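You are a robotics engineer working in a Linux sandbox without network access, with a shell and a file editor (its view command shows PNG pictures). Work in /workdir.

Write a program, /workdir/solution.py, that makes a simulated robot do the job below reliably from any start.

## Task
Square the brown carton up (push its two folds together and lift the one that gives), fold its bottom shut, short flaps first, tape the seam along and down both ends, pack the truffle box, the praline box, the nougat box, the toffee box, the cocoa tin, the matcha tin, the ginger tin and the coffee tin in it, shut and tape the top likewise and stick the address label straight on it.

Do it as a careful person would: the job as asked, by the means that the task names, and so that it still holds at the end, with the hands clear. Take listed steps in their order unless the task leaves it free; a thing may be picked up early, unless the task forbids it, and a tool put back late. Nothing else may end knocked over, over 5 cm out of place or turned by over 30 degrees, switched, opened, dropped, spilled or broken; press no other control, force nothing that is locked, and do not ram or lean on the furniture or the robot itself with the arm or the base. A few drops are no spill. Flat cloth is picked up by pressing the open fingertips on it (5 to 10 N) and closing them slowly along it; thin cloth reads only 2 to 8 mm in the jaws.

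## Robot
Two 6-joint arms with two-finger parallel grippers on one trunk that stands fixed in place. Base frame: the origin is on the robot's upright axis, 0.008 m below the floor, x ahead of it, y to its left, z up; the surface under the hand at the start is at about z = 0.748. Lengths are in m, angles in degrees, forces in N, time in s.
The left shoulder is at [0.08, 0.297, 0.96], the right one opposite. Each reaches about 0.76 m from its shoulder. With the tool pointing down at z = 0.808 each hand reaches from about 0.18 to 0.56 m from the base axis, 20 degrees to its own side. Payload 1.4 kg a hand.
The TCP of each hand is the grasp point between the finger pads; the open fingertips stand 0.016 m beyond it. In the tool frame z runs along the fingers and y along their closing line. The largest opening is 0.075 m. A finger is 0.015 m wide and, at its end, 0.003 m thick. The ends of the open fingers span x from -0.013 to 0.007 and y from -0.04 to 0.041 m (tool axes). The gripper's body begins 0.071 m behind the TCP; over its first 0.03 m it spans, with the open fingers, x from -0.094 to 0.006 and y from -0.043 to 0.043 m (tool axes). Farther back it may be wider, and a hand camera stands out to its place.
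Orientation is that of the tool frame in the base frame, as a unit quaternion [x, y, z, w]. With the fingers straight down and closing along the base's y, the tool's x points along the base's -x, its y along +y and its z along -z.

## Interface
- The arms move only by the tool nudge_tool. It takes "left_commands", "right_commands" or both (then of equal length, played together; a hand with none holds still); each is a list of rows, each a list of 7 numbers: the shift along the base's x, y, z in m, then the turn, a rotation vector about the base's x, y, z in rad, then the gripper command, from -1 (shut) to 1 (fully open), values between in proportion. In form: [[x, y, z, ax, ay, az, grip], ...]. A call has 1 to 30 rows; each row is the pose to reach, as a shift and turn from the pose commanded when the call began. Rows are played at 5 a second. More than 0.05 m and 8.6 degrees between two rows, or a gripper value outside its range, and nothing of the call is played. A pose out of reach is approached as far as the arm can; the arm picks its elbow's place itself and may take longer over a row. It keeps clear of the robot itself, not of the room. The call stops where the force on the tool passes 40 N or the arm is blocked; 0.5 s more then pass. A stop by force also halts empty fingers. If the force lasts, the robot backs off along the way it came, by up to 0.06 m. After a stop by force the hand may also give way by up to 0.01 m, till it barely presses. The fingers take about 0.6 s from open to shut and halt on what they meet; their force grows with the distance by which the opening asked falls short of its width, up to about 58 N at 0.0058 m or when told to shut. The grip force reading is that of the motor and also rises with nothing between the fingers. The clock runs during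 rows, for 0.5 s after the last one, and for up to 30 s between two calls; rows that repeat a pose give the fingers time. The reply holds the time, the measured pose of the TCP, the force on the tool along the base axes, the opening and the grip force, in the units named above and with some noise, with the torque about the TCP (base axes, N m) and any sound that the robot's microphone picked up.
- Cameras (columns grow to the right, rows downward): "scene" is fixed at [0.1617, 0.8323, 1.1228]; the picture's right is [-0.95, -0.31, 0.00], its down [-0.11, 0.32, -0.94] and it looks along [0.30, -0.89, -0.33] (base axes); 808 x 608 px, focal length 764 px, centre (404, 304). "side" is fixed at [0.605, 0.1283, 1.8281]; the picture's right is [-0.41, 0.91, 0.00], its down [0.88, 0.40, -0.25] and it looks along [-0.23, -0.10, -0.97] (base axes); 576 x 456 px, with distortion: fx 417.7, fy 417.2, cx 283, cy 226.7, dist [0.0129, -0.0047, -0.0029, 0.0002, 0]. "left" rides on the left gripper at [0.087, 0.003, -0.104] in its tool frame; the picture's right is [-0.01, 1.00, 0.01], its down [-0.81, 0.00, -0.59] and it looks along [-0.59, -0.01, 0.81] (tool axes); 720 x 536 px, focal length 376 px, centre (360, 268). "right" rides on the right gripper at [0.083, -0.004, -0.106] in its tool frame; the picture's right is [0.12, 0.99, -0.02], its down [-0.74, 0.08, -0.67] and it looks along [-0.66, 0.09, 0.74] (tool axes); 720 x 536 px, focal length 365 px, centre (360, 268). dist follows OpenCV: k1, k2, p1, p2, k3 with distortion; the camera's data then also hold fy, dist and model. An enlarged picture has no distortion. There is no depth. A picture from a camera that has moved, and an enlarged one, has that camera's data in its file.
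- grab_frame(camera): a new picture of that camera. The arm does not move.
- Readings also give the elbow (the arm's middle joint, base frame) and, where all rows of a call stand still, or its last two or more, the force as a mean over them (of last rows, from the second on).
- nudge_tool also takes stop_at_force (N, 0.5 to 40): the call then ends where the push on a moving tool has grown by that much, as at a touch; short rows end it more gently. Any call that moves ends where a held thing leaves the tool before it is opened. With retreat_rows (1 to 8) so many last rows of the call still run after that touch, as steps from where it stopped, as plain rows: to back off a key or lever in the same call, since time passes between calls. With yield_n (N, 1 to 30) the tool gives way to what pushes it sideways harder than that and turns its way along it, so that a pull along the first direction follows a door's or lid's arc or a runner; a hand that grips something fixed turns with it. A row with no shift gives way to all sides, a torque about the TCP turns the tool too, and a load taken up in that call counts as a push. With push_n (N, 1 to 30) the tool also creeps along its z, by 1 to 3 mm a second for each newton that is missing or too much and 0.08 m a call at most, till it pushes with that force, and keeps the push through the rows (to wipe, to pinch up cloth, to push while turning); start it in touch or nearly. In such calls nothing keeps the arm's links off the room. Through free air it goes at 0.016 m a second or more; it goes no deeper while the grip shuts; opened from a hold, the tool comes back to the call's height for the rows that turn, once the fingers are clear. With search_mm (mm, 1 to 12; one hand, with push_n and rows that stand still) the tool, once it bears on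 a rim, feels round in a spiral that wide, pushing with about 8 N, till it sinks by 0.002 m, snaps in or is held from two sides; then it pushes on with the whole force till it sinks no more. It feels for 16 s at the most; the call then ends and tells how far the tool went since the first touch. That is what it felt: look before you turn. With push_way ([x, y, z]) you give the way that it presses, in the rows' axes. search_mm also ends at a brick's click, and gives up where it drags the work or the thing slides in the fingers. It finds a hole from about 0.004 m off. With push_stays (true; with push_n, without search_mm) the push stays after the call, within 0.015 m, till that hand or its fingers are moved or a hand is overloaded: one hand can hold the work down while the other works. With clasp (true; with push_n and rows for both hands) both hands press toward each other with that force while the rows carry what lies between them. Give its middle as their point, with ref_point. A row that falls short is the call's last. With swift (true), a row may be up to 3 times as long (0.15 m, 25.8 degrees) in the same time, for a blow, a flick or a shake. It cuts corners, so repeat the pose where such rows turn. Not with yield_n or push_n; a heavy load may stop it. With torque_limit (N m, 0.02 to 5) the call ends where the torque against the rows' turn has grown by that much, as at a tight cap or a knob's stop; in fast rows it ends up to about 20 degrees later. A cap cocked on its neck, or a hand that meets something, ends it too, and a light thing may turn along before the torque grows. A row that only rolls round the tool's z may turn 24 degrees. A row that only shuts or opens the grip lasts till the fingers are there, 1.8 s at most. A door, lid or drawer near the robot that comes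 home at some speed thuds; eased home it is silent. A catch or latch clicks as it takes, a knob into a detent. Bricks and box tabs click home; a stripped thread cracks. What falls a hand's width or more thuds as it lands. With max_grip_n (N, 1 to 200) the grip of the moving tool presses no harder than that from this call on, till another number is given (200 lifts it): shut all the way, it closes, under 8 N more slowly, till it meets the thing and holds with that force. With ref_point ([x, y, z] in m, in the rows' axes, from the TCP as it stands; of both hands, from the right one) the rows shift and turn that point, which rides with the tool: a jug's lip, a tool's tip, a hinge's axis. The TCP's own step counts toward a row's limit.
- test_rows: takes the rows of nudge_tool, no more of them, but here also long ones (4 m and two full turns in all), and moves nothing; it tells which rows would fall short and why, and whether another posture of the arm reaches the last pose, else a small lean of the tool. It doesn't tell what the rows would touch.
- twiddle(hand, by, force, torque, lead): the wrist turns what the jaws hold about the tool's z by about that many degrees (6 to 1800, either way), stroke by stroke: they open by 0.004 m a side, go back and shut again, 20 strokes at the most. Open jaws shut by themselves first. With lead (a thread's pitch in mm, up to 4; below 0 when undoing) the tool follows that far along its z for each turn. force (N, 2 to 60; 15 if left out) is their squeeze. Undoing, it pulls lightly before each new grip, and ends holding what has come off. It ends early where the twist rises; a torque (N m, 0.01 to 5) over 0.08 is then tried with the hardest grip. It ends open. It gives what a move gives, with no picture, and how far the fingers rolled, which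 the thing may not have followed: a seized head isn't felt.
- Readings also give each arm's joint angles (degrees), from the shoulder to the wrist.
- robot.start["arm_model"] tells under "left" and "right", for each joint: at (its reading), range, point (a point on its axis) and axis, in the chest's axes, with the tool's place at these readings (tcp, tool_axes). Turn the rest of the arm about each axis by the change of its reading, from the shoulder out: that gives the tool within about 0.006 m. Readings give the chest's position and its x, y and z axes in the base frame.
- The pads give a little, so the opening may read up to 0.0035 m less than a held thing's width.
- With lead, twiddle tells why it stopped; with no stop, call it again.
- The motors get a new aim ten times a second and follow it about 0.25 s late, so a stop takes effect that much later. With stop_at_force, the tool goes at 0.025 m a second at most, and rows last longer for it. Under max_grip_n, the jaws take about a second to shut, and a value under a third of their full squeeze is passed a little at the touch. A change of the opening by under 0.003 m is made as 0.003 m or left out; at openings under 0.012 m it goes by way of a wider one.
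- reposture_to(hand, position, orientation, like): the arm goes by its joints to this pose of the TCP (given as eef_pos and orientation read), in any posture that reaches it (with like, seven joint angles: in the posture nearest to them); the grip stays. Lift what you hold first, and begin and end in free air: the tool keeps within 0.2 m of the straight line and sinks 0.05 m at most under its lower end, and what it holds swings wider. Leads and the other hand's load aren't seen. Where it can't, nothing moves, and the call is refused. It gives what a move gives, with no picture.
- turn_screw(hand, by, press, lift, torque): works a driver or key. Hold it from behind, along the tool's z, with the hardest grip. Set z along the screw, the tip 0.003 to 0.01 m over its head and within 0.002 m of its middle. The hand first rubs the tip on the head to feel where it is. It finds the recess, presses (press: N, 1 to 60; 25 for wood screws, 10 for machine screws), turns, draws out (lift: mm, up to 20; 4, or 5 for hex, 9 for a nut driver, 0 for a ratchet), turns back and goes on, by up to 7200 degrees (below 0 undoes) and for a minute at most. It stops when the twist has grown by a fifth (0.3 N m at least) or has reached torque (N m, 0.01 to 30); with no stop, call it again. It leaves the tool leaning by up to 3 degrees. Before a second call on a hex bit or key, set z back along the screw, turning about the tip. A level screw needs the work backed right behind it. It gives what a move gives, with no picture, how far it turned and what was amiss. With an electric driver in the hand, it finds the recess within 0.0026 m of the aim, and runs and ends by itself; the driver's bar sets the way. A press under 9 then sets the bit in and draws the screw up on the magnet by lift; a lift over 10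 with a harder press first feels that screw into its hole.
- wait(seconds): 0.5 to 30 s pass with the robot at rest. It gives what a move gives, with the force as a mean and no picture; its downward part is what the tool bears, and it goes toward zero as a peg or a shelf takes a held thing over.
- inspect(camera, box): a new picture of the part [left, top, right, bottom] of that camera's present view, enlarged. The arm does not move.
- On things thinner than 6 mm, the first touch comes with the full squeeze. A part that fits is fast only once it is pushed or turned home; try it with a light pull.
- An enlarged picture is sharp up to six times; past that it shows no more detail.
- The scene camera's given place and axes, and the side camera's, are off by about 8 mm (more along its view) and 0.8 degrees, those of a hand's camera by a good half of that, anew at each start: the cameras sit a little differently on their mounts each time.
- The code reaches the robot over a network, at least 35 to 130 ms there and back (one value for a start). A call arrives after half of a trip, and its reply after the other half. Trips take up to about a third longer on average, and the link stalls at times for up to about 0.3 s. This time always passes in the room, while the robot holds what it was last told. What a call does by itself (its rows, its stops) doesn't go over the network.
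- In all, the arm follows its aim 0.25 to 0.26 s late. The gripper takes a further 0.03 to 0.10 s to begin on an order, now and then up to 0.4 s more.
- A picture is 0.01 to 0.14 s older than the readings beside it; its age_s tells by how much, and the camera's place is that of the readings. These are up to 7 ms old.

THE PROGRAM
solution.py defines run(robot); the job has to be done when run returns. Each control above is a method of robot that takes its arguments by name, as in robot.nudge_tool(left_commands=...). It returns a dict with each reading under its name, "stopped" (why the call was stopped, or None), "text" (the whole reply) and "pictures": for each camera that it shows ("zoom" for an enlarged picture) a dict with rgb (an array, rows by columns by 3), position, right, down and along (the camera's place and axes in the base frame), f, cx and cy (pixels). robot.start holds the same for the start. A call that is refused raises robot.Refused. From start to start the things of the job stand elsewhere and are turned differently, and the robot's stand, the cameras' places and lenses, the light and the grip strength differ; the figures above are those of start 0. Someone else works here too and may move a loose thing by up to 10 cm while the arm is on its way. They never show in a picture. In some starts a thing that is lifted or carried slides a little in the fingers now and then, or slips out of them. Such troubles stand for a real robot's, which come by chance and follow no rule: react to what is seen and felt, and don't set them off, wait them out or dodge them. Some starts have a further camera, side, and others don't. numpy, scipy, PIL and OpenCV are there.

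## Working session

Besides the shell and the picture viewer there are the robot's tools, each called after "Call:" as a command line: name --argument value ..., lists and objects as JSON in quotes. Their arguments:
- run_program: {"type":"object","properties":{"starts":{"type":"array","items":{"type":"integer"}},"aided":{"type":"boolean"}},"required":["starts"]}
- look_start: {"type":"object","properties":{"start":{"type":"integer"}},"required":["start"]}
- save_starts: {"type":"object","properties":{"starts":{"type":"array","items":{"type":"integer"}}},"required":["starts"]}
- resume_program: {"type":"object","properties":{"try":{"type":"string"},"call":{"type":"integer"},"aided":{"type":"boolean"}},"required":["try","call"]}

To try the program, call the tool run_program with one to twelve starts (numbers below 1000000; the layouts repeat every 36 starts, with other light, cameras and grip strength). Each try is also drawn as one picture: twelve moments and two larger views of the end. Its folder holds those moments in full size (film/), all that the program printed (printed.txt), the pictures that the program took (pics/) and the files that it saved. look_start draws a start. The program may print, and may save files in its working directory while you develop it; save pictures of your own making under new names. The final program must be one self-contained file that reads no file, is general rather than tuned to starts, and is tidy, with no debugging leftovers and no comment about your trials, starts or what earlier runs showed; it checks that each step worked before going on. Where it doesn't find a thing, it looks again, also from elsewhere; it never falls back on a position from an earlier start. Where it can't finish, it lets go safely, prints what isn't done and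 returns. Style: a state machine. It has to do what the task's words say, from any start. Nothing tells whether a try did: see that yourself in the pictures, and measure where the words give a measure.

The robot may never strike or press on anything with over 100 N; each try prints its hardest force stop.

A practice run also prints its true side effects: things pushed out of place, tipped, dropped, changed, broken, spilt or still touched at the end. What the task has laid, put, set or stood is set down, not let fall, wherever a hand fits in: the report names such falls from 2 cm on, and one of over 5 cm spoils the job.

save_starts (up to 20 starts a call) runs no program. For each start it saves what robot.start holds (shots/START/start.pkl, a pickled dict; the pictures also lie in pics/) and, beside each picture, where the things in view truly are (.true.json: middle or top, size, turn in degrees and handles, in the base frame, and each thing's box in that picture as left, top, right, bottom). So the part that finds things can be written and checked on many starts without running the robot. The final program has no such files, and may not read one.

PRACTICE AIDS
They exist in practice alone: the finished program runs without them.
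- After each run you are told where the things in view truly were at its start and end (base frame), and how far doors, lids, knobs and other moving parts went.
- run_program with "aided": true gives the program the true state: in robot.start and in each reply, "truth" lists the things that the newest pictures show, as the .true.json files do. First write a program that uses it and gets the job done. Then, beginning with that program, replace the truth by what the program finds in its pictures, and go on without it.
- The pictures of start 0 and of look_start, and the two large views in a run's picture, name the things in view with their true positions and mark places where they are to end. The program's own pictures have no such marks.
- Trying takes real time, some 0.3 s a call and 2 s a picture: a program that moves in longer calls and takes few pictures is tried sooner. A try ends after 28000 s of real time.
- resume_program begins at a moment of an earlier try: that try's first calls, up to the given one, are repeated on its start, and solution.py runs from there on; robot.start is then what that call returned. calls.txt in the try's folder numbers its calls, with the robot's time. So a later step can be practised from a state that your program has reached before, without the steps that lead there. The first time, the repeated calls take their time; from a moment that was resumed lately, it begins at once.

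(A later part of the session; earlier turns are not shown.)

```bash
cd /workdir; ls; wc -l src/*
```

```text
dev
pics
runs
shots
solution.py
src
start0
   299 src/1_core.py
   253 src/2_rig.py
   283 src/3_see.py
   158 src/4_things.py
    74 src/5_carton.py
   259 src/6_plans.py
   196 src/7_cell.py
   222 src/8_moving.py
   320 src/90_work.py
   181 src/91_job.py
  2245 total
```

```bash
cd /workdir; cat src/5_carton.py src/6_plans.py
```

```text
# ---------------------------------------------------------------- the carton

LONG, SHORT, WALL, FLAP, BOARD, SLOT = .23, .16, .101, .08, .0035, .0043
ENDS, SIDES = ('right', 'left'), ('front', 'back')


class Carton:
    """The carton. Its frame lies amid the hinges of the open end, z out of that end, x toward the right wall."""

    def __init__(self, pose=Pose(), corner=90, closed=False, folds=None):
        self.pose, self.corner, self.closed = pose, corner, closed
        self.folds = dict.fromkeys(ENDS + SIDES, 0) | (folds or {})
        self.depth = WALL + (BOARD if closed else FLAP)

    def changed(self, pose=None, corner=None, **folds):
        return Carton(pose or self.pose, corner or self.corner, self.closed, self.folds | folds)

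    def placed(self, foot, yaw, lying=False):
        """On the table with the middle of its walls over a point: open end up, or lying on its front wall."""
        if not lying:
            return self.changed(flat(foot + Z * self.depth, yaw))
        R = rot(Z, yaw) @ rot(X, 90)
        return self.changed(Pose(foot + Z * (BOARD + SHORT / 2 * sin(self.corner)) + R[:, 2] * WALL / 2, R))

    @property
    def lying(self):
        return self.pose.R[2, 2] < .7

    @property
    def middle(self):
        return self.pose @ vec(0, 0, -WALL / 2)

    @property
    def foot(self):
        return vec(*self.middle[:2], self.points()[:, 2].min())

    def points(self):
        """Points all over the room that it takes."""
        u, v, w = np.mgrid[-.5:.5:8j, -.5:.5:6j, -self.depth:FLAP * cos(min(self.folds.values())):8j].reshape(3, -1)
        return self.pose @ np.column_stack([u * (LONG + 2 * BOARD) + v * SHORT * cos(self.corner),
                                            v * (SHORT * sin(self.corner) + 2 * BOARD), w])

    def hinge(self, side):
        """Frame on the middle of a flap's hinge, x out of the wall, and half the hinge's length."""
        across, sign = heading(self.corner), 1 if side in ('right', 'back') else -1
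        if side in SIDES:
            return self.pose @ flat(sign * across * SHORT / 2, sign * 90), LONG / 2
        return self.pose @ flat(vec(sign * LONG / 2, 0, -BOARD), self.corner - sign * 90), SHORT / 2

    def flap(self, side, fold):
        """Frame on the middle of the hinge: z toward the flap's free edge, x out of its outer face."""
        return self.hinge(side)[0] @ Pose(R=rot(Y, -fold))

    def blocks(self, without=()):
        blocks = []
        for side, fold in self.folds.items():
            hinge, half = self.hinge(side)
            blocks.append(Block(hinge @ Pose((BOARD / 2, 0, -self.depth / 2)), (BOARD / 2, half, self.depth / 2)))
            if side not in without:
                blocks.append(Block(self.flap(side, fold) @ Pose((BOARD / 2, 0, FLAP / 2)), (BOARD / 2, half, FLAP / 2)))
        return blocks

    def solids(self):
        solids = []
        for side, fold in self.folds.items():
            hinge, half = self.hinge(side)
            height, sheet = WALL - 2 * BOARD * (side in ENDS), oblong(0, BOARD, SLOT - half, half - SLOT)
            far = hinge @ Pose((0, 0, -height), rot(X, 180) @ rot(Y, -90 * self.closed))
            solids += [Solid(hinge, oblong(0, BOARD, -half, half), -height, 0, BROWN),
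                       Solid(hinge @ Pose(R=rot(Y, -fold)), sheet, 0, FLAP, BROWN, fold < 75),
                       Solid(far, sheet, 0, FLAP, BROWN, not self.closed)]
        return solids


# ---------------------------------------------------------------- choosing how a hand does a step

def attitudes(step, steepest=90):
    """Tool axes that point down or lean up to so far, with every roll."""
    return np.array([rot(heading(toward), lean) @ DOWN @ rot(Z, roll) for lean in range(0, steepest + 1, step)
                     for toward in np.linspace(0, 360, max(1, round(360 / step * sin(lean))), endpoint=False)
                     for roll in range(0, 360, step)])


DOWN = frame(-Z, -X)
ATTITUDES = attitudes(15)
PAD = vec(-.003, 0, .006)
FINGER_TIP = np.array([(x, y, .016) for x in (-.013, .007) for y in (-.0023, .0023)])


def touch(point, R, way, force=0):
    """The shut fingertips bear on a point, with the corner or edge that is foremost along a way."""
    ahead = FINGER_TIP @ (way @ R)
    at = FINGER_TIP[ahead > ahead.max() - 1e-4].mean(0)
    return Aim(tip_at(point, R, at), way * force, None, at)


def ease(gap):
    """1 for a gap that is ample, 0 for one that is too tight."""
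    return np.minimum(gap / .015 + .3, 1)


class Step:
    """One hand's way through a step. Its merit is 1 at best, and 0 or less where it can't be done."""

    def __init__(self, merit=-1., arm=None, aims=(), hand=None):
        self.merit, self.arm, self.aims, self.hand = merit, arm, aims, hand

    @cached_property
    def swept(self):
        """Centres and radii of all the room that the arm needs on the way."""
        centres, radii = self.arm.balls(np.array([self.arm.solve(aim.pose)[0] for aim in self.aims]), self.hand)
        return centres.reshape(1, -1, 3), np.tile(radii, len(centres))


class Plan:
    """All the ways (a cost and aims each) in which a hand could do a step, in a frame that is placed later."""

    def __init__(self, ways, opening=0, near=(), load=None):
        costs, self.ways = zip(*ways)
        self.P, self.R = (np.array([[getattr(aim.pose, part) for aim in way] for way in self.ways]) for part in 'pR')
        self.hand = hand_balls(opening)
        room = np.ones(len(costs))
        for block in near:
            centres = self.P[:, :, None] + self.hand[:, :3] @ self.R.swapaxes(2, 3)
            room = np.minimum(room, ease((block.distance(centres) - self.hand[:, 3])[..., 8:].min((1, 2))))
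        self.kept = np.flatnonzero(room > 0)
        self.P, self.R, self.room, self.worth = (k[self.kept] for k in (self.P, self.R, room, np.exp(-np.array(costs))))
        self.hand = self.hand if load is None else np.vstack([self.hand, load])

    def best(self, arm, frames, blocks, other=None, least=0.):
        """The best way for an arm, with the plan's frame in one place or in one for each aim."""
        frames = frames if isinstance(frames, list) else [frames] * self.P.shape[1]
        p, R = np.array([f.p for f in frames]), np.array([f.R for f in frames])
        Q, margin = arm.chain.solve_all(((R @ self.P[..., None])[..., 0] + p).reshape(-1, 3), (R @ self.R).reshape(-1, 3, 3))
        Q, bound = Q.reshape(-1, len(frames), 6), np.minimum(margin.reshape(-1, len(frames)).min(1) / 16, self.room)
        order, space, chosen = np.argsort(-bound * self.worth), Space(arm.chain, self.hand, blocks, other), None
        for start in range(0, len(order), 12):
            some = order[start:start + 12]
            if bound[some[0]] * self.worth[some[0]] <= least:
                break
            merits = np.minimum(bound[some], ease(space.gaps(Q[some].reshape(-1, 6)).reshape(len(some), -1).min(1))) * self.worth[some]
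            if merits.max() > least:
                least, chosen = float(merits.max()), self.ways[self.kept[some[merits.argmax()]]]
        return Step(least, arm, [aim.within(f) for aim, f in zip(chosen, frames)], self.hand) if chosen else Step()


def finest(steps):
    return max(steps, key=lambda step: step.merit)


def pick_best(choices, merit):
    """Of (worth, choice) pairs, the choice for which worth times merit is most, or None. merit(choice, least) is 1 at most."""
    best, chosen = 0, None
    for worth, choice in sorted(choices, key=lambda pair: -pair[0]):
        if worth <= best * 1.03:
            break
        value = worth * merit(choice, best / worth)
        if value > best:
            best, chosen = value, choice
    return chosen


# ---------------------------------------------------------------- the ways of each step

OPENING = ((15, 17), (30, 7), (45, 4), (60, 3), (75, 2), (90, 1.5))
BENDING = (90, 100, 110, 120, 130)


@cache
def squaring_plan(side, off, start):
    """The frame lies on the table under the left fold, x toward the right one.

    The aims: over the table, beside the fold, pushing it, through the corner angles of OPENING, then those of BENDING.
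    """
    angles = [(start, np.interp(start, *zip(*OPENING)))] + [(max(a, start), force) for a, force in OPENING]

    def way(turn, tilt):
        def tip(x, z, lean, force=0):
            return touch(vec(x, off, z), rot(X, tilt) @ rot(Y, -side * lean) @ frame(-Z, turn * Y), -Z).exerting(X * side * force)

        if side > 0:
            opening = [tip(-.004 - BOARD * sin(a), .0015, np.interp(a, (30, 75), (24, 34)), force) for a, force in angles]
            bending = [tip(-.007, .05, 40)] + [tip(-.006, .05, 58)] * len(BENDING)
        else:
            opening = [tip(LONG + .004 + SHORT * cos(a), .003 + SHORT * sin(a) - max(a - 45, 0) / 4500, 24, force) for a, force in angles]
            bending = [tip(LONG + (.007 - .05 * cos(a)) / sin(a) + .135 * cos(a), .135 * sin(a), 24) for a in (90, *BENDING)]
        beside = opening[0].exerting() + -X * side * .012
        return [beside + Z * .02, beside, *opening, *bending]

    return Plan((abs(tilt) / 25, way(turn, tilt)) for turn in (1, -1) for tilt in range(-30, 31, 10))


@cache
def pinch_plan(side, corner, leads):
    """In the carton's frame: the jaws come over a flap's free edge, then hold it, bent outward by each of the leads."""
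    carton = Carton(corner=corner)
    hinge, half = carton.hinge(side)

    def way(turn, slant, off, share):
        poses = [hinge @ Pose((BOARD / 2, off, .057), rot(Y, lead * share) @ rot(X, slant) @ frame(-Z, turn * Y)) for lead in leads]
        return [Aim(pose) for pose in [poses[0].back(.05 / cos(slant) ** .5), *poses]]

    ways = ((abs(slant) / 400 + abs(off) * 3 + abs(share - 1) / 5, way(turn, slant, off, share)) for turn, slant, off, share in product(
        (1, -1), range(-60, 61, 12), np.linspace(-.4, .4, 5) * half, (.5, 1, 1.4) if any(leads) else (1,)))
    return Plan(ways, .04, carton.blocks([side]) + [Block(hinge @ Pose((BOARD / 2, 0, .03)), (0, half, .03))])


@cache
def edge_plan(side, start=0):
    """In the carton's frame: the fingertips lie across a flap's free edge and press it down along its arc."""
    carton = Carton(folds=dict.fromkeys(ENDS, 95 * (side in SIDES)) | {'front': 45 * (side == 'back')})
    hinge, half = carton.hinge(side)
    force, lowest = (8, -.045) if side in ENDS else (10, .003)
    arc = [(rot(Y, -a) @ vec(BOARD * min(.5 + a / 60, 1), 0, FLAP) + X * .008 * (a / 52) ** 2, np.interp(a, (20, 50), (force, 4)))
           for a in [start] + [a for a in (6, 13, 22, 32, 42, 52) if a > start + 4]]
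    points = [(arc[0][0] + Z * .014, 0), *arc, *((vec(-.056, 0, z), 4) for z in np.linspace(.03, lowest, 5 if side in ENDS else 3))]
    ways = ((abs(lean) / 300 + abs(off) * 2, [Aim(tip_at(p + Y * off, rot(X, lean) @ frame(-Z, X)), -Z * f).within(hinge) for p, f in points])
            for lean in range(-40, 41, 10) for off in np.linspace(-.5, .5, 5) * half)
    return Plan(ways, 0, carton.blocks([side] + ['front'] * (side == 'back')))


@cache
def squeeze_plan(side):
    """In the carton's frame: the open jaws come down astride an end wall and its bent flap, and close on both."""
    carton = Carton(folds=dict.fromkeys(ENDS, 70))
    points = ((-.012, .05, 0), (-.012, 0, 3), (-.012, -.03, 3), (-.003, -.03, 0))

    def way(turn, lean, tilt, off):
        R = rot(X, lean) @ rot(Y, tilt) @ frame(-Z, turn * Y)
        return [Aim(tip_at(vec(x, off, z), R), -Z * f).within(carton.hinge(side)[0]) for x, z, f in points]

    return Plan(((abs(k[1]) / 200 + abs(k[2]) / 70 + abs(k[3]) * 2, way(*k)) for k in product(
        (1, -1), range(-40, 41, 10), (-10, 0, 10), (-.04, -.02, 0, .02, .04))), Arm.FULL, carton.blocks([side]))


@cache
def shutting_plan():
    """In the carton's frame: the open hand comes down astride the seam's left end and holds both long flaps shut."""
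    def way(lean):
        R = rot(Y, lean) @ DOWN
        return [touch(vec(-.08, 0, BOARD + z), R, -Z).exerting(-Z * force, opening) for z, force, opening in (
            (.075, 0, .075), (.04, 2, .075), (.02, 6, .075), (.01, 8, .06), (0, 10, .05), (0, 14, .05))]

    return Plan(((abs(lean + 10) / 200, way(lean)) for lean in range(-50, 31, 10)), Arm.FULL, Carton(folds=SHUT).blocks(SIDES))


SHUT = dict.fromkeys(ENDS + SIDES, 90)


@cache
def dab_plan(*points):
    """In the carton's frame: the shut fingertips come down on points of its top."""
    return Plan(((1 + R[2, 2] + abs(R[2, 0]) * .2, [touch(vec(*p, BOARD), R, -Z) for p in points]) for R in attitudes(15, 45)),
                0, Carton(folds=SHUT).blocks())


def gun_grip(reverse):
    """The tool on the gun's handle; reversed, its camera is on the side of the roll."""
    return Pose((-.045 if reverse else -.065, -.0175, .026), frame(sin(20) * X - cos(20) * Z, X if reverse else -X))


@cache
def gun_plan(reverse):
    return Plan([(0, [Aim(gun_grip(reverse) + Z * .06), Aim(gun_grip(reverse))])], .045)


def rolling(grip, x, z, pitch, force=(0, 0, 0)):
    """In the carton's frame: the gun's roller on the line of the seam, the gun pitched about it."""
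    R = rot(Y, pitch + 90) @ rot(X, 90)
    return Aim(tip_at(vec(x, 0, z), R, Gun.ROLLER) @ grip, force, None, grip.inv() @ Gun.ROLLER)


AT_WALL, ON_TOP = LONG / 2 + BOARD + Gun.ROLLER_RADIUS, BOARD + Gun.ROLLER_RADIUS
TAPING = ((AT_WALL + .03, -.053, 10), (AT_WALL, -.053, 10), (AT_WALL, .01, 10), (.06, ON_TOP, 0), (0, ON_TOP, -10),
          (-.05, ON_TOP, -25), (-.1, ON_TOP, -52), (-AT_WALL, .005, -55), (-AT_WALL, -.073, -55), (-AT_WALL - .03, -.073, -34))


@cache
def taping_plan(first=0):
    grip = gun_grip(True)
    return Plan([(0, [rolling(grip, *k) for k in TAPING[first:]])], .02, load=Gun('').balls(grip.inv()))


PIVOT = vec(0, -.0575, -.0225)


@cache
def pivot_plan(side):
    """The frame lies amid the two fingertips that hold the carton by its end walls."""
    wall = -X * side * (LONG / 2 + BOARD)
    steep = [R for R in ATTITUDES if R[0, 2] * side > .3]
    return Plan(((.3 - min(abs(R[0, 0]), .3) - .1 * R[0, 2] * side + .1, [touch(wall, R, X * side)] * 7) for R in steep),
                0, [Block(Pose(), (LONG / 2 + BOARD, .2, .2))])


def good_grip(tilt, short=0., high=0.):
    """The tool on a good, tilted about the jaws' closing line."""
    return tip_at(vec(-short, 0, Good.HEIGHT - .007 + high), rot(Y, -tilt) @ DOWN, PAD)


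@cache
def picking_plan(square, tilt, short=0., askew=False):
    """In a good's frame: from above to the grip. A box is taken by its faces, unless that may be askew."""
    grip = good_grip(tilt, short, -.004 * (0 < short < .012 or 25 < tilt < 53))
    yaws = range(0, 360, 90 if square and not askew else 10)
    return Plan(((square * abs(wrap(yaw, 90)) / 25, [Aim(pose).within(flat((0, 0, 0), yaw)) for pose in (grip.back(.02) + Z * .035, grip)])
                 for yaw in yaws), .066)


@cache
def packing_plan(tilt, x, y, z, square):
    """In the carton's frame: a good goes down between the flaps to its place."""
    def way(yaw, cant, entry):
        grip = flat((0, 0, 0), yaw) @ good_grip(tilt)
        above, there = Pose((x / 2, y / 2 + entry / 1200, FLAP + .02), rot(X, entry)), Pose((x, y, z + .025 * abs(sin(cant))), rot(X, cant))
        return [Aim(above.toward(there, s) @ grip) for s in (0, .25, .5, .75, 1)]

    yaws = (0, 180) if square else (-20, -10, 0, 10, 20, 160, 170, 180, 190, 200)
    return Plan(((abs(cant) / 30 + abs(entry) / 200 + abs(wrap(yaw, 180)) / 100, way(yaw, cant, entry))
                 for yaw, cant, entry in product(yaws, (-10, -5, 0, 5, 10), range(-30, 31, 10))), .056, Carton(closed=True).blocks())


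def label_grip(skew, dip, turn):
    """The tool on the label's free end, in the label's frame."""
    return tip_at(vec(-.038, 0, 0), frame(heading(skew) * cos(dip) - Z * sin(dip), turn * heading(skew + 90)))


@cache
def label_plan(*how):
    grip = label_grip(*how)
    return Plan([(0, [Aim(grip + -heading(how[0] / 2) * .04), Aim(grip), Aim(grip + vec(-.045, 0, .05))])], .02)
```

```bash
cd /workdir; cat src/7_cell.py src/8_moving.py
```

```text
# ---------------------------------------------------------------- knowing where things are

TABLE_ABOUT = .745


def check(condition, trouble):
    if not condition:
        raise Trouble(trouble)


def spread(Q, first, count):
    """So many postures that differ most from each other, in a short order."""
    chosen = [first]
    for _ in range(count):
        chosen.append(Q[np.min([np.linalg.norm((Q - q) * (1, 1, 1, 1, 1.3, .6), axis=1) for q in chosen], 0).argmax()])
    order = [chosen.pop(0)]
    while chosen:
        order.append(chosen.pop(int(np.argmin([np.abs(q - order[-1]).max() for q in chosen]))))
    return order[1:]


def raised(arm, yaw, lean=0, out=.27, z=1.):
    """A pose well above the table, at a bearing from the arm's base."""
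    return Pose(vec(*arm.chain.base[:2], z) + heading(yaw) * out, rot(Z, yaw) @ rot(Y, -lean) @ DOWN)


class Cell(Rig):
    """The robot, with what it has seen of the things around it."""

    def __init__(self, robot):
        super().__init__(robot, robot.start['arm_model'])
        self.goods, self.gun, self.feeder, self.card = all_goods(), Gun('tape gun'), Feeder('label feeder'), Card('card')
        self.table, self.carton, self.scene_error = None, None, np.zeros(6)
        self.mounts = {arm: View(robot.start['pictures'][arm.name], [], arm).mount for arm in self.arms}

    def loose(self):
        """The things that stand on the table and may be put elsewhere."""
        things = [good for good in self.goods if not good.packed] + [self.gun]
        return [thing for thing in things if thing.pose and thing not in (self.left.held, self.right.held)]

    def fixed(self):
        return [block for thing in (self.table, self.feeder, self.card) if thing.pose for block in thing.blocks()]

    def blocks(self, *without):
        return self.fixed() + [block for thing in self.loose() + [self.carton] if thing not in without for block in thing.blocks()]

    def look(self, arm=None):
        """A new picture from a hand's camera, or from the scene camera."""
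        camera = arm.name if arm else 'scene'
        view = View(self.call('grab_frame', camera=camera)['pictures'][camera], self.arms, arm)
        if not arm:
            view.pose = view.given @ twist(self.scene_error)
        return view

    def viewpoints(self, arm, target, distances, blocks, steep=.5):
        """Postures in which the hand's camera sees a point over its fingers."""
        mount = self.mounts[arm]
        sight = mount.R @ unit(vec(0, -.25, 1))
        R = ATTITUDES[(ATTITUDES @ sight)[:, 2] < -steep]
        P = np.vstack([target - R @ (mount.p + sight * distance) for distance in distances])
        Q, margin = arm.chain.solve_all(P, np.tile(R, (len(distances), 1, 1)))
        Q = Q[margin > 10]
        Q = Q[self.space(arm, blocks, Arm.FULL, False).gaps(Q) > .018] if len(Q) else Q
        check(len(Q), f'the {arm.name} hand finds no place to look from')
        return Q

    def overview(self):
        """Pictures of the whole table."""
        views, low = [], [Block(Pose((.6, 0, TABLE_ABOUT)), (.45, .9, .11))]
        for how in [(yaw, 0, .3, 1.) for yaw in (35, 0, -35)] + [(yaw, 15, .32, 1.08) for yaw in (-30, -5, 25)]:
            self.travel({arm: raised(arm, *how) for arm in self.arms}, low, Arm.FULL)
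            views += [self.look(arm) for arm in self.arms]
        return views + [self.look()], low

    def calibrate(self):
        """Find the flat carton, look at it from many postures and work out the errors of arms and cameras from that."""
        views, low = self.overview()
        brown, sheet = votes(views, BROWN, TABLE_ABOUT), oblong(-1, 1, -1, 1) * (LONG + SHORT, WALL + 2 * FLAP) / 2
        place, yaw, score = seek([(brown, filled(sheet * .95), 1), (brown, border(sheet * 1.12), -.5)], range(-150, -29, 3))
        check(score > .5, 'the flat carton is not in sight')
        low += [Block(Pose((place[0] + .37, 0, .9)), (.2, .6, .17)), Block(Pose((.5, 0, 1)), (.5, .015, .5))]
        tours = [spread(self.viewpoints(arm, place + vec(0, arm.side * .06, TABLE_ABOUT), (.26, .31, .36), low, .55), arm.q, 8)
                 for arm in self.arms]
        for postures in zip(*tours):
            self.travel({arm: arm.chain.pose(q) for arm, q in zip(self.arms, postures)}, low[:2])
            views += [self.look(arm) for arm in self.arms]

        def cameras(x):
            errors = dict(zip(self.arms, x[4:34].reshape(2, -1)))
            return [v.arm.camera(v.read_q, v.mount, errors[v.arm]) if v.arm else v.given @ twist(x[34:]) for v in views]

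        flat_carton, doubt = Carton(corner=2), np.r_[np.radians([1, .7, .7, 2, 2, 3]), np.repeat([.007, .004, .007], 3)]
        fit = Fit(lambda x: flat_carton.placed(x[:3], x[3], True).solids(), np.r_[place[:2], TABLE_ABOUT, yaw, np.zeros(36)],
                  np.r_[.03, .03, .015, 5, doubt, doubt, .006, .006, [.012] * 4], views, (45, 30, 18, 10, 6, 4, 3), 16, cameras)
        check(fit.share > .5, 'the pictures of the flat carton do not agree')
        for arm, errors in zip(self.arms, fit.x[4:34].reshape(2, -1)):
            arm.calibrate(errors)
        for view, pose in zip(views, cameras(fit.x)):
            view.pose = pose
        self.scene_error, self.carton = fit.x[34:], flat_carton.placed(fit.x[:3], fit.x[3], True)
        self.table = Table(views, fit.x[2])
        return views

    def find(self, thing, views):
        allowed = self.table.inside(CELLS) > -.03
        for other in self.loose():
            if other is not thing and isinstance(thing, Good):
                allowed &= np.min([block.distance(CELLS + Z * (self.table.z + .02)) for block in other.blocks()], 0) > .012
        return thing.find(views, self.table.z, allowed)

    def search(self, thing, arm, around):
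        """Look for a thing from several sides."""
        views = []
        for q in spread(self.viewpoints(arm, around, (.32, .4), self.blocks()), arm.q, 4):
            self.move(arm, arm.chain.pose(q), Arm.FULL)
            views += [self.look(arm)] + [self.look()] * (not views)
            if len(views) > 2 and self.find(thing, views):
                return
        raise Trouble(f'the {thing.name} is not to be found')

    def confirm(self, thing, arm):
        """Measure a thing from the hand that is about to take it. Returns how it lies against where it was thought to."""
        thought = thing.pose
        if not thing.refine([self.look(arm)], thought):
            self.search(thing, arm, thought.p)
            raise Moved(f'the {thing.name} was not where it had been')
        if norm(thing.pose.p - thought.p) > .015 or angle(thing.pose.R, thought.R) > 12:
            raise Moved(f'the {thing.name} has shifted')
        return thing.pose @ thought.inv()

    def fit_carton(self, views, guess):
        """The carton near a guess, and the share of its edges that the pictures bear out."""
        def carton(x):
            return guess.changed(None, x[4], **dict(zip(guess.folds, x[5:]))).placed(x[:3], x[3], guess.lying)

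        fit = Fit(lambda x: carton(x).solids(), [*guess.middle[:2], self.table.z, guess.pose.yaw, guess.corner, *guess.folds.values()],
                  [.02, .02, .002, 8, .01 if guess.closed else 12, 6, 6, 6, 6], views, (36, 24, 16, 10, 6, 4, 3))
        return fit.share, carton(fit.x)

    def seek_carton(self, views):
        """Guesses of the carton anywhere on the table, standing or lying."""
        carton, guesses = self.carton, []
        for lying, corner in ((False, 90), (True, 90)) if carton.closed else ((False, 75), (True, 75), (True, 35), (True, 3)):
            model = carton.changed(None, corner).placed(vec(0, 0, 0), 0, lying)
            high = model.points().max(0)
            brown, outline = votes(views, BROWN, self.table.z + high[2] * .6), oblong(-1, 1, -1, 1) * high[:2]
            for yaws in np.arange(-180, 0, 6).reshape(3, -1):
                place, yaw, _ = seek([(brown, filled(outline * .85), 1), (brown, border(outline * 1.2), -.5)], yaws,
                                     self.table.inside(CELLS) > 0)
                guesses.append(model.placed(place + Z * self.table.z, carton.pose.yaw + wrap(yaw - carton.pose.yaw, 180), lying))
        return guesses

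    def see_carton(self, *others):
        """Look at the carton from both sides and measure it, beginning at the thought state and at other likely ones."""
        target, arms = self.carton.points().mean(0), [arm for arm in self.arms if not arm.held]
        blocks = self.blocks() + [Block(Pose((.5, np.clip(target[1], -.08, .08), 1)), (.5, .03, .5))]
        for outward in (-5, 20):
            goals = {}
            for arm in arms:
                Q, usual = self.viewpoints(arm, target, (.36, .42), blocks), arm.solve(raised(arm, arm.side * outward, 20, .3, 1.1))[0]
                goals[arm] = arm.chain.pose(Q[np.linalg.norm((Q - usual) * (2, 1, 1, 1, 1, .5), axis=1).argmin()])
            self.travel(goals, self.blocks(), Arm.FULL)
            views = [self.look(arm) for arm in arms] + [self.look()]
            fits = [self.fit_carton(views, guess) for guess in (self.carton, *others)]
            if max(share for share, _ in fits) < .55:
                fits += [self.fit_carton(views, guess) for guess in self.seek_carton(views)]
            share, carton = max(fits, key=lambda fit: fit[0])
            if share > .42:
                self.carton = carton
                return carton
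        raise Trouble('the carton is not to be made out')

    def confirm_carton(self):
        """With the hands where they are, make sure that the carton has stayed in its place."""
        views = [self.look(arm) for arm in self.arms if not arm.held] + [self.look()]
        share, carton = self.fit_carton(views, self.carton)
        if share < .3 or np.abs(carton.points() - self.carton.points())[:, :2].max() > .014:
            raise Moved('the carton has shifted')

    def move(self, arm, pose, opening=None, swept=None):
        """Bring one hand to a pose. The other one makes way if it is idle."""
        other, goals = self.other(arm), {arm: pose}
        swept = swept or arm.balls(arm.solve(pose)[0], arm.hand(opening))
        if not other.busy and gap_between(swept, other.balls())[0] < .02:
            goals[other] = raised(other, other.side * 35)
        self.travel(goals, self.blocks(), {arm: opening})

    def approach(self, *steps, opening=None):
        """Bring hands to where their steps begin."""
        if len(steps) == 1:
            self.move(steps[0].arm, steps[0].aims[0].pose, opening, steps[0].swept)
        else:
            self.travel({step.arm: step.aims[0].pose for step in steps}, self.blocks(), opening)
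        self.settle(*(step.arm for step in steps))


# ---------------------------------------------------------------- moving things about

NOWHERE = np.zeros((0, 4))


def gap_to(points, radii, blocks):
    return min((block.distance(points) - radii).min() for block in blocks)


def zone_of(*parts):
    """Balls (x, y, z, radius) for the room that cartons and steps take."""
    return np.vstack([np.column_stack([part.swept[0][0], part.swept[1] - .02]) if isinstance(part, Step)
                      else np.pad(part.points(), ((0, 0), (0, 1)), constant_values=.008) for part in parts])


def between(a, b, share, lift=0.):
    """The carton part of the way from one rest to another, with its lowest edge so high over the table."""
    yaw, roll = a.pose.yaw + wrap(b.pose.yaw - a.pose.yaw) * share, 90 * (a.lying + (int(b.lying) - a.lying) * share)
    carton = a.changed(tip_at(a.middle + (b.middle - a.middle) * share, rot(Z, yaw) @ rot(X, roll), vec(0, 0, -WALL / 2)))
    return a.changed(carton.pose + Z * (a.foot[2] + lift - carton.foot[2]))


class Mover(Cell):
    """Takes, carries and puts down the goods, the gun and the carton."""

    def __init__(self, robot):
        super().__init__(robot)
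        self.gun_home, self.gun_turned, self.reserved = None, False, NOWHERE

    def grid(self, xs, ys, step=.02):
        points = np.array([(x, y, self.table.z) for x in np.arange(*xs, step) for y in np.arange(*ys, step)])
        return points[self.table.inside(points) > 0]

    def surroundings(self):
        """What the carton and the hands have to keep clear of; the goods can be put aside."""
        return self.fixed() + (self.gun.blocks() if self.gun_turned and not self.right.held else [])

    def room_for(self, carton):
        points = carton.points()
        return min((self.table.inside(points).min() + .035) / .04, gap_to(points, 0, self.surroundings()[1:] + ROBOT) / .025, 1)

    def in_the_way(self, zone):
        return [thing for thing in self.loose() if gap_to(zone[:, :3], zone[:, 3], thing.blocks()) < .008]

    def make_room(self, zone):
        """Put aside whatever stands in a zone. Tells whether there was any."""
        things = self.in_the_way(zone)
        for thing in sorted(things, key=lambda thing: norm(thing.pose.p - self.left.chain.base)):
            if thing is self.gun:
                self.turn_gun(zone)
            else:
                self.shift_good(thing, zone)
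        return bool(things)

    def take(self, thing, step, opening, widths, force):
        arm = step.arm
        self.approach(step, opening=opening)
        slip = self.confirm(thing, arm)
        above, there = (aim.within(slip) for aim in step.aims)
        self.go({arm: [above, there]}, speed=.07, hold=1)
        self.settle(arm, tries=2)
        check(norm(arm.lag()) < .007, f'the hand does not get down to the {thing.name}')
        self.jaws(arm, 0, hold=5, max_grip_n=force)
        check(widths[0] < arm.width < widths[1], f'the {thing.name} is not in the jaws')
        arm.held, arm.grip = thing, thing.pose.inv() @ there.pose
        self.go({arm: above}, speed=.06, hold=1)
        check(arm.width > widths[0], f'the {thing.name} slipped from the jaws')

    def lower(self, step):
        """Bring what a hand holds down along a step, until it rests."""
        arm = step.arm
        self.approach(step)
        self.go({arm: [*step.aims[1:-1], step.aims[-1] + Z * .007]}, speed=.08, hold=1)
        self.settle(arm, tries=2)
        self.go({arm: step.aims[-1].exerting(-Z * (arm.held.WEIGHT + .8))}, speed=.03, hold=1)

    def release(self, arm, opening):
        thing, pose = arm.held, arm.pose @ arm.grip.inv()
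        thing.pose, arm.held = flat((*pose.p[:2], self.table.z), pose.yaw), None
        self.go({arm: arm.aim.exerting(opening=opening)}, hold=3)

    def put_down(self, step, opening):
        self.lower(step)
        self.release(step.arm, opening)
        self.go({step.arm: step.aims[0]})

    # the goods

    def picking(self, good, tilt, short=0., askew=False, least=0.):
        return picking_plan(isinstance(good, Box), tilt, short, askew).best(self.left, good.pose, self.blocks(good), None, least)

    def take_good(self, good, step):
        self.take(good, step, .064 if isinstance(good, Tin) or abs(wrap(bearing(step.aims[1].pose.R[:, 1]) - good.pose.yaw, 90)) < 5 else Arm.FULL, (.036, .068), 10)

    def shift_good(self, good, zone=NOWHERE):
        """Put a good where it is handy and out of the way."""
        grips = [(1 - tilt / 100 - short * 15, (tilt, short)) for tilt in (0, 15, 30, 40, 48, 53, 57) for short in (0, .008, .015)]
        grip = pick_best(grips, lambda grip, least: self.picking(good, *grip, True, least).merit)
        check(grip, f'the hand cannot get at the {good.name}')
        self.take_good(good, self.picking(good, *grip, True))
        self.set_good_aside(zone)

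    def set_good_aside(self, zone=NOWHERE):
        arm, blocks, spots = self.left, self.blocks(), self.grid((.2, .66), (-.1, .75), .015)
        far = np.linalg.norm((spots - arm.chain.base)[:, :2], axis=1)
        free = np.min([block.distance(spots + Z * .02) for block in blocks[1:] + ROBOT], 0)
        worth = np.minimum(np.minimum((free - .036) / .03, (self.table.inside(spots) - .03) / .02), self.apart(spots + Z * .02, zone, .042))
        worth = np.minimum(worth, 1) * (1 - np.abs(far - .36) * 2.5) * np.clip(self.apart(spots + Z * .02, self.reserved, .03), .4, 1)
        plan = Plan([(0, [Aim(flat((0, 0, z), yaw) @ arm.grip) for z in (.05, 0)]) for yaw in range(0, 360, 15)], .064)
        spot = pick_best(zip(worth, spots), lambda spot, least: plan.best(arm, Pose(spot), blocks, None, least).merit)
        check(spot is not None, f'there is no room to put the {arm.held.name} aside')
        self.put_down(plan.best(arm, Pose(spot), blocks), min(arm.width + .018, Arm.FULL))

    def apart(self, points, zone, radius):
        """1 where balls about these points keep well clear of a zone, 0 where they touch it."""
        low = zone[zone[:, 2] - zone[:, 3] < self.table.z + .1]
        gaps = np.full(points.shape[:-1], 1.)
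        for ball in low:
            gaps = np.minimum(gaps, np.linalg.norm(points - ball[:3], axis=-1) - ball[3] - radius)
        return np.minimum(gaps / .025, 1)

    # the tape gun

    def gun_step(self, pose, reverse):
        return gun_plan(reverse).best(self.right, pose, self.blocks(self.gun))

    def take_gun(self, reverse):
        step = self.gun_step(self.gun.pose, reverse)
        check(step.merit > 0, 'the hand cannot get at the tape gun')
        self.take(self.gun, step, .045, (.012, .03), 200)
        self.gun_home = self.gun_home or self.gun.pose

    def gun_spot(self, zone, grips):
        """A free place for the gun in which the hand reaches it with these grips."""
        blocks, gun, choices = self.blocks(self.gun)[1:] + ROBOT, self.gun, []
        handles = self.grid((.16, .6), (-.8, .1), .015)
        for yaw in range(-180, 180, 8):
            R = rot(Z, yaw)
            places = handles - R @ vec(-.03, 0, 0)
            reach = np.min([self.right.chain.solve_all(places + R @ grip.p + Z * z, np.tile(R @ grip.R, (len(places), 1, 1)))[1]
                            for grip in map(gun_grip, grips) for z in (0, .06)], 0)
            places, reach = places[reach > 4], reach[reach > 4]
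            centres = places[:, None] + gun.BALLS[:, :3] @ R.T
            free = np.min([(block.distance(centres) - gun.BALLS[:, 3]).min(1) for block in blocks], 0)
            worth = np.min([np.minimum(reach / 16, 1), (free - .004) / .02, (self.table.inside(centres[:, :15]).min(1) + .01) / .03,
                            self.apart(centres, zone, gun.BALLS[:, 3] + .01).min(1)], 0)
            worth *= np.clip(self.apart(centres, self.reserved, gun.BALLS[:, 3] + .01).min(1), .2, 1)
            worth *= 1 - np.linalg.norm(places - gun.pose.p, axis=1) * .4 - (places[:, 1] + .8) * .4
            choices += [(w, Pose(place, R)) for w, place in zip(worth, places) if w > 0]
        return pick_best(choices, lambda pose, _: min(self.gun_step(pose, reverse).merit for reverse in grips))

    def turn_gun(self, zone=NOWHERE):
        """Lay the gun where it can be taken either way round, or at least out of the way."""
        turned = self.gun_spot(zone, (False, True))
        spot = turned or self.gun_spot(zone, (False,))
        check(spot, 'there is no room to lay the tape gun')
        self.take_gun(False)
        self.lay_gun(spot)
        self.gun_turned = bool(turned)

    def lay_gun(self, pose):
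        arm = self.right
        self.put_down(Step(1, arm, [Aim(pose @ arm.grip + Z * z) for z in (.045, 0)], arm.hand()), .045)

    # the carton

    def carrying(self, carton, goal, least=0.):
        """The best pinch of a flap by which the carton gets to a goal, and the carton on that way."""
        leads = (20, 20, 20, 20, 16, 10, 0) if carton.lying else (0,) * 5
        shares = np.linspace(0, 1, len(leads))
        stages = [between(carton, goal, share, .008 * carton.lying * (0 < share < 1)) for share in shares]
        blocks, frames = self.surroundings(), [stage.pose for stage in stages[:1] + stages]
        room = min(min(gap_to(stage.points(), 0, blocks[1:] + ROBOT) for stage in stages[1:]) / .015, 1)
        if room <= least:
            return Step(), stages
        step = finest(pinch_plan(side, round(carton.corner), leads).best(arm, frames, blocks, None, least)
                      for arm in self.arms for side in (('back',) if carton.lying else SIDES + ENDS * carton.closed)
                      if abs(carton.folds[side]) < 25)
        step.merit = min(step.merit, room)
        return step, stages

    def goal_toward(self, carton, target):
        """Where to stand the carton next: at the target if one carry gets it there, else as near as can be."""
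        choices = [(1 - abs(wrap(yaw - carton.pose.yaw)) / 900, (target.foot, yaw)) for yaw in (target.pose.yaw, target.pose.yaw + 180)]
        choices += [(.45 - norm(foot - target.foot) - abs(wrap(yaw - target.pose.yaw, 180)) / 500, (foot, yaw))
                    for foot in self.grid((.28, .58), (-.2, .2), .04) for yaw in carton.pose.yaw + np.arange(-60, 61, 20)]

        def merit(choice, least):
            goal = carton.placed(*choice)
            room = self.room_for(goal)
            return room if room <= least else min(room, self.carrying(carton, goal, least)[0].merit)

        choice = pick_best(choices, merit)
        return choice and carton.placed(*choice)

    def pinch(self, *steps):
        self.approach(*steps, opening=.045)
        self.confirm_carton()
        self.go({step.arm: step.aims[1] for step in steps}, speed=.06, hold=1)
        self.settle(*(step.arm for step in steps), tolerance=.003)
        for step in steps:
            self.jaws(step.arm, 0, hold=4, max_grip_n=200)
            check(step.arm.width < .008, 'the flap is not in the jaws')

    def unpinch(self, *arms):
        self.go({arm: arm.aim.exerting(opening=.035) for arm in arms}, hold=3)
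        self.go({arm: arm.aim.pose.back(.025) + Z * .02 for arm in arms}, speed=.06)

    def carry_toward(self, target):
        """Take the carton by a flap and stand it at the target, or nearer to it."""
        goal = self.goal_toward(self.carton, target)
        check(goal, 'the hands cannot carry the carton from where it is')
        step, stages = self.carrying(self.carton, goal)
        self.make_room(zone_of(step, *stages[1:]))
        self.pinch(step)
        self.carton = goal
        stopped = self.go({step.arm: step.aims[2:]}, speed=.07, spin=20, hold=2)
        self.settle(step.arm, tolerance=.004, tries=1)
        self.unpinch(step.arm)
        check(not stopped, f'the carton was not carried all the way: {stopped}')
```

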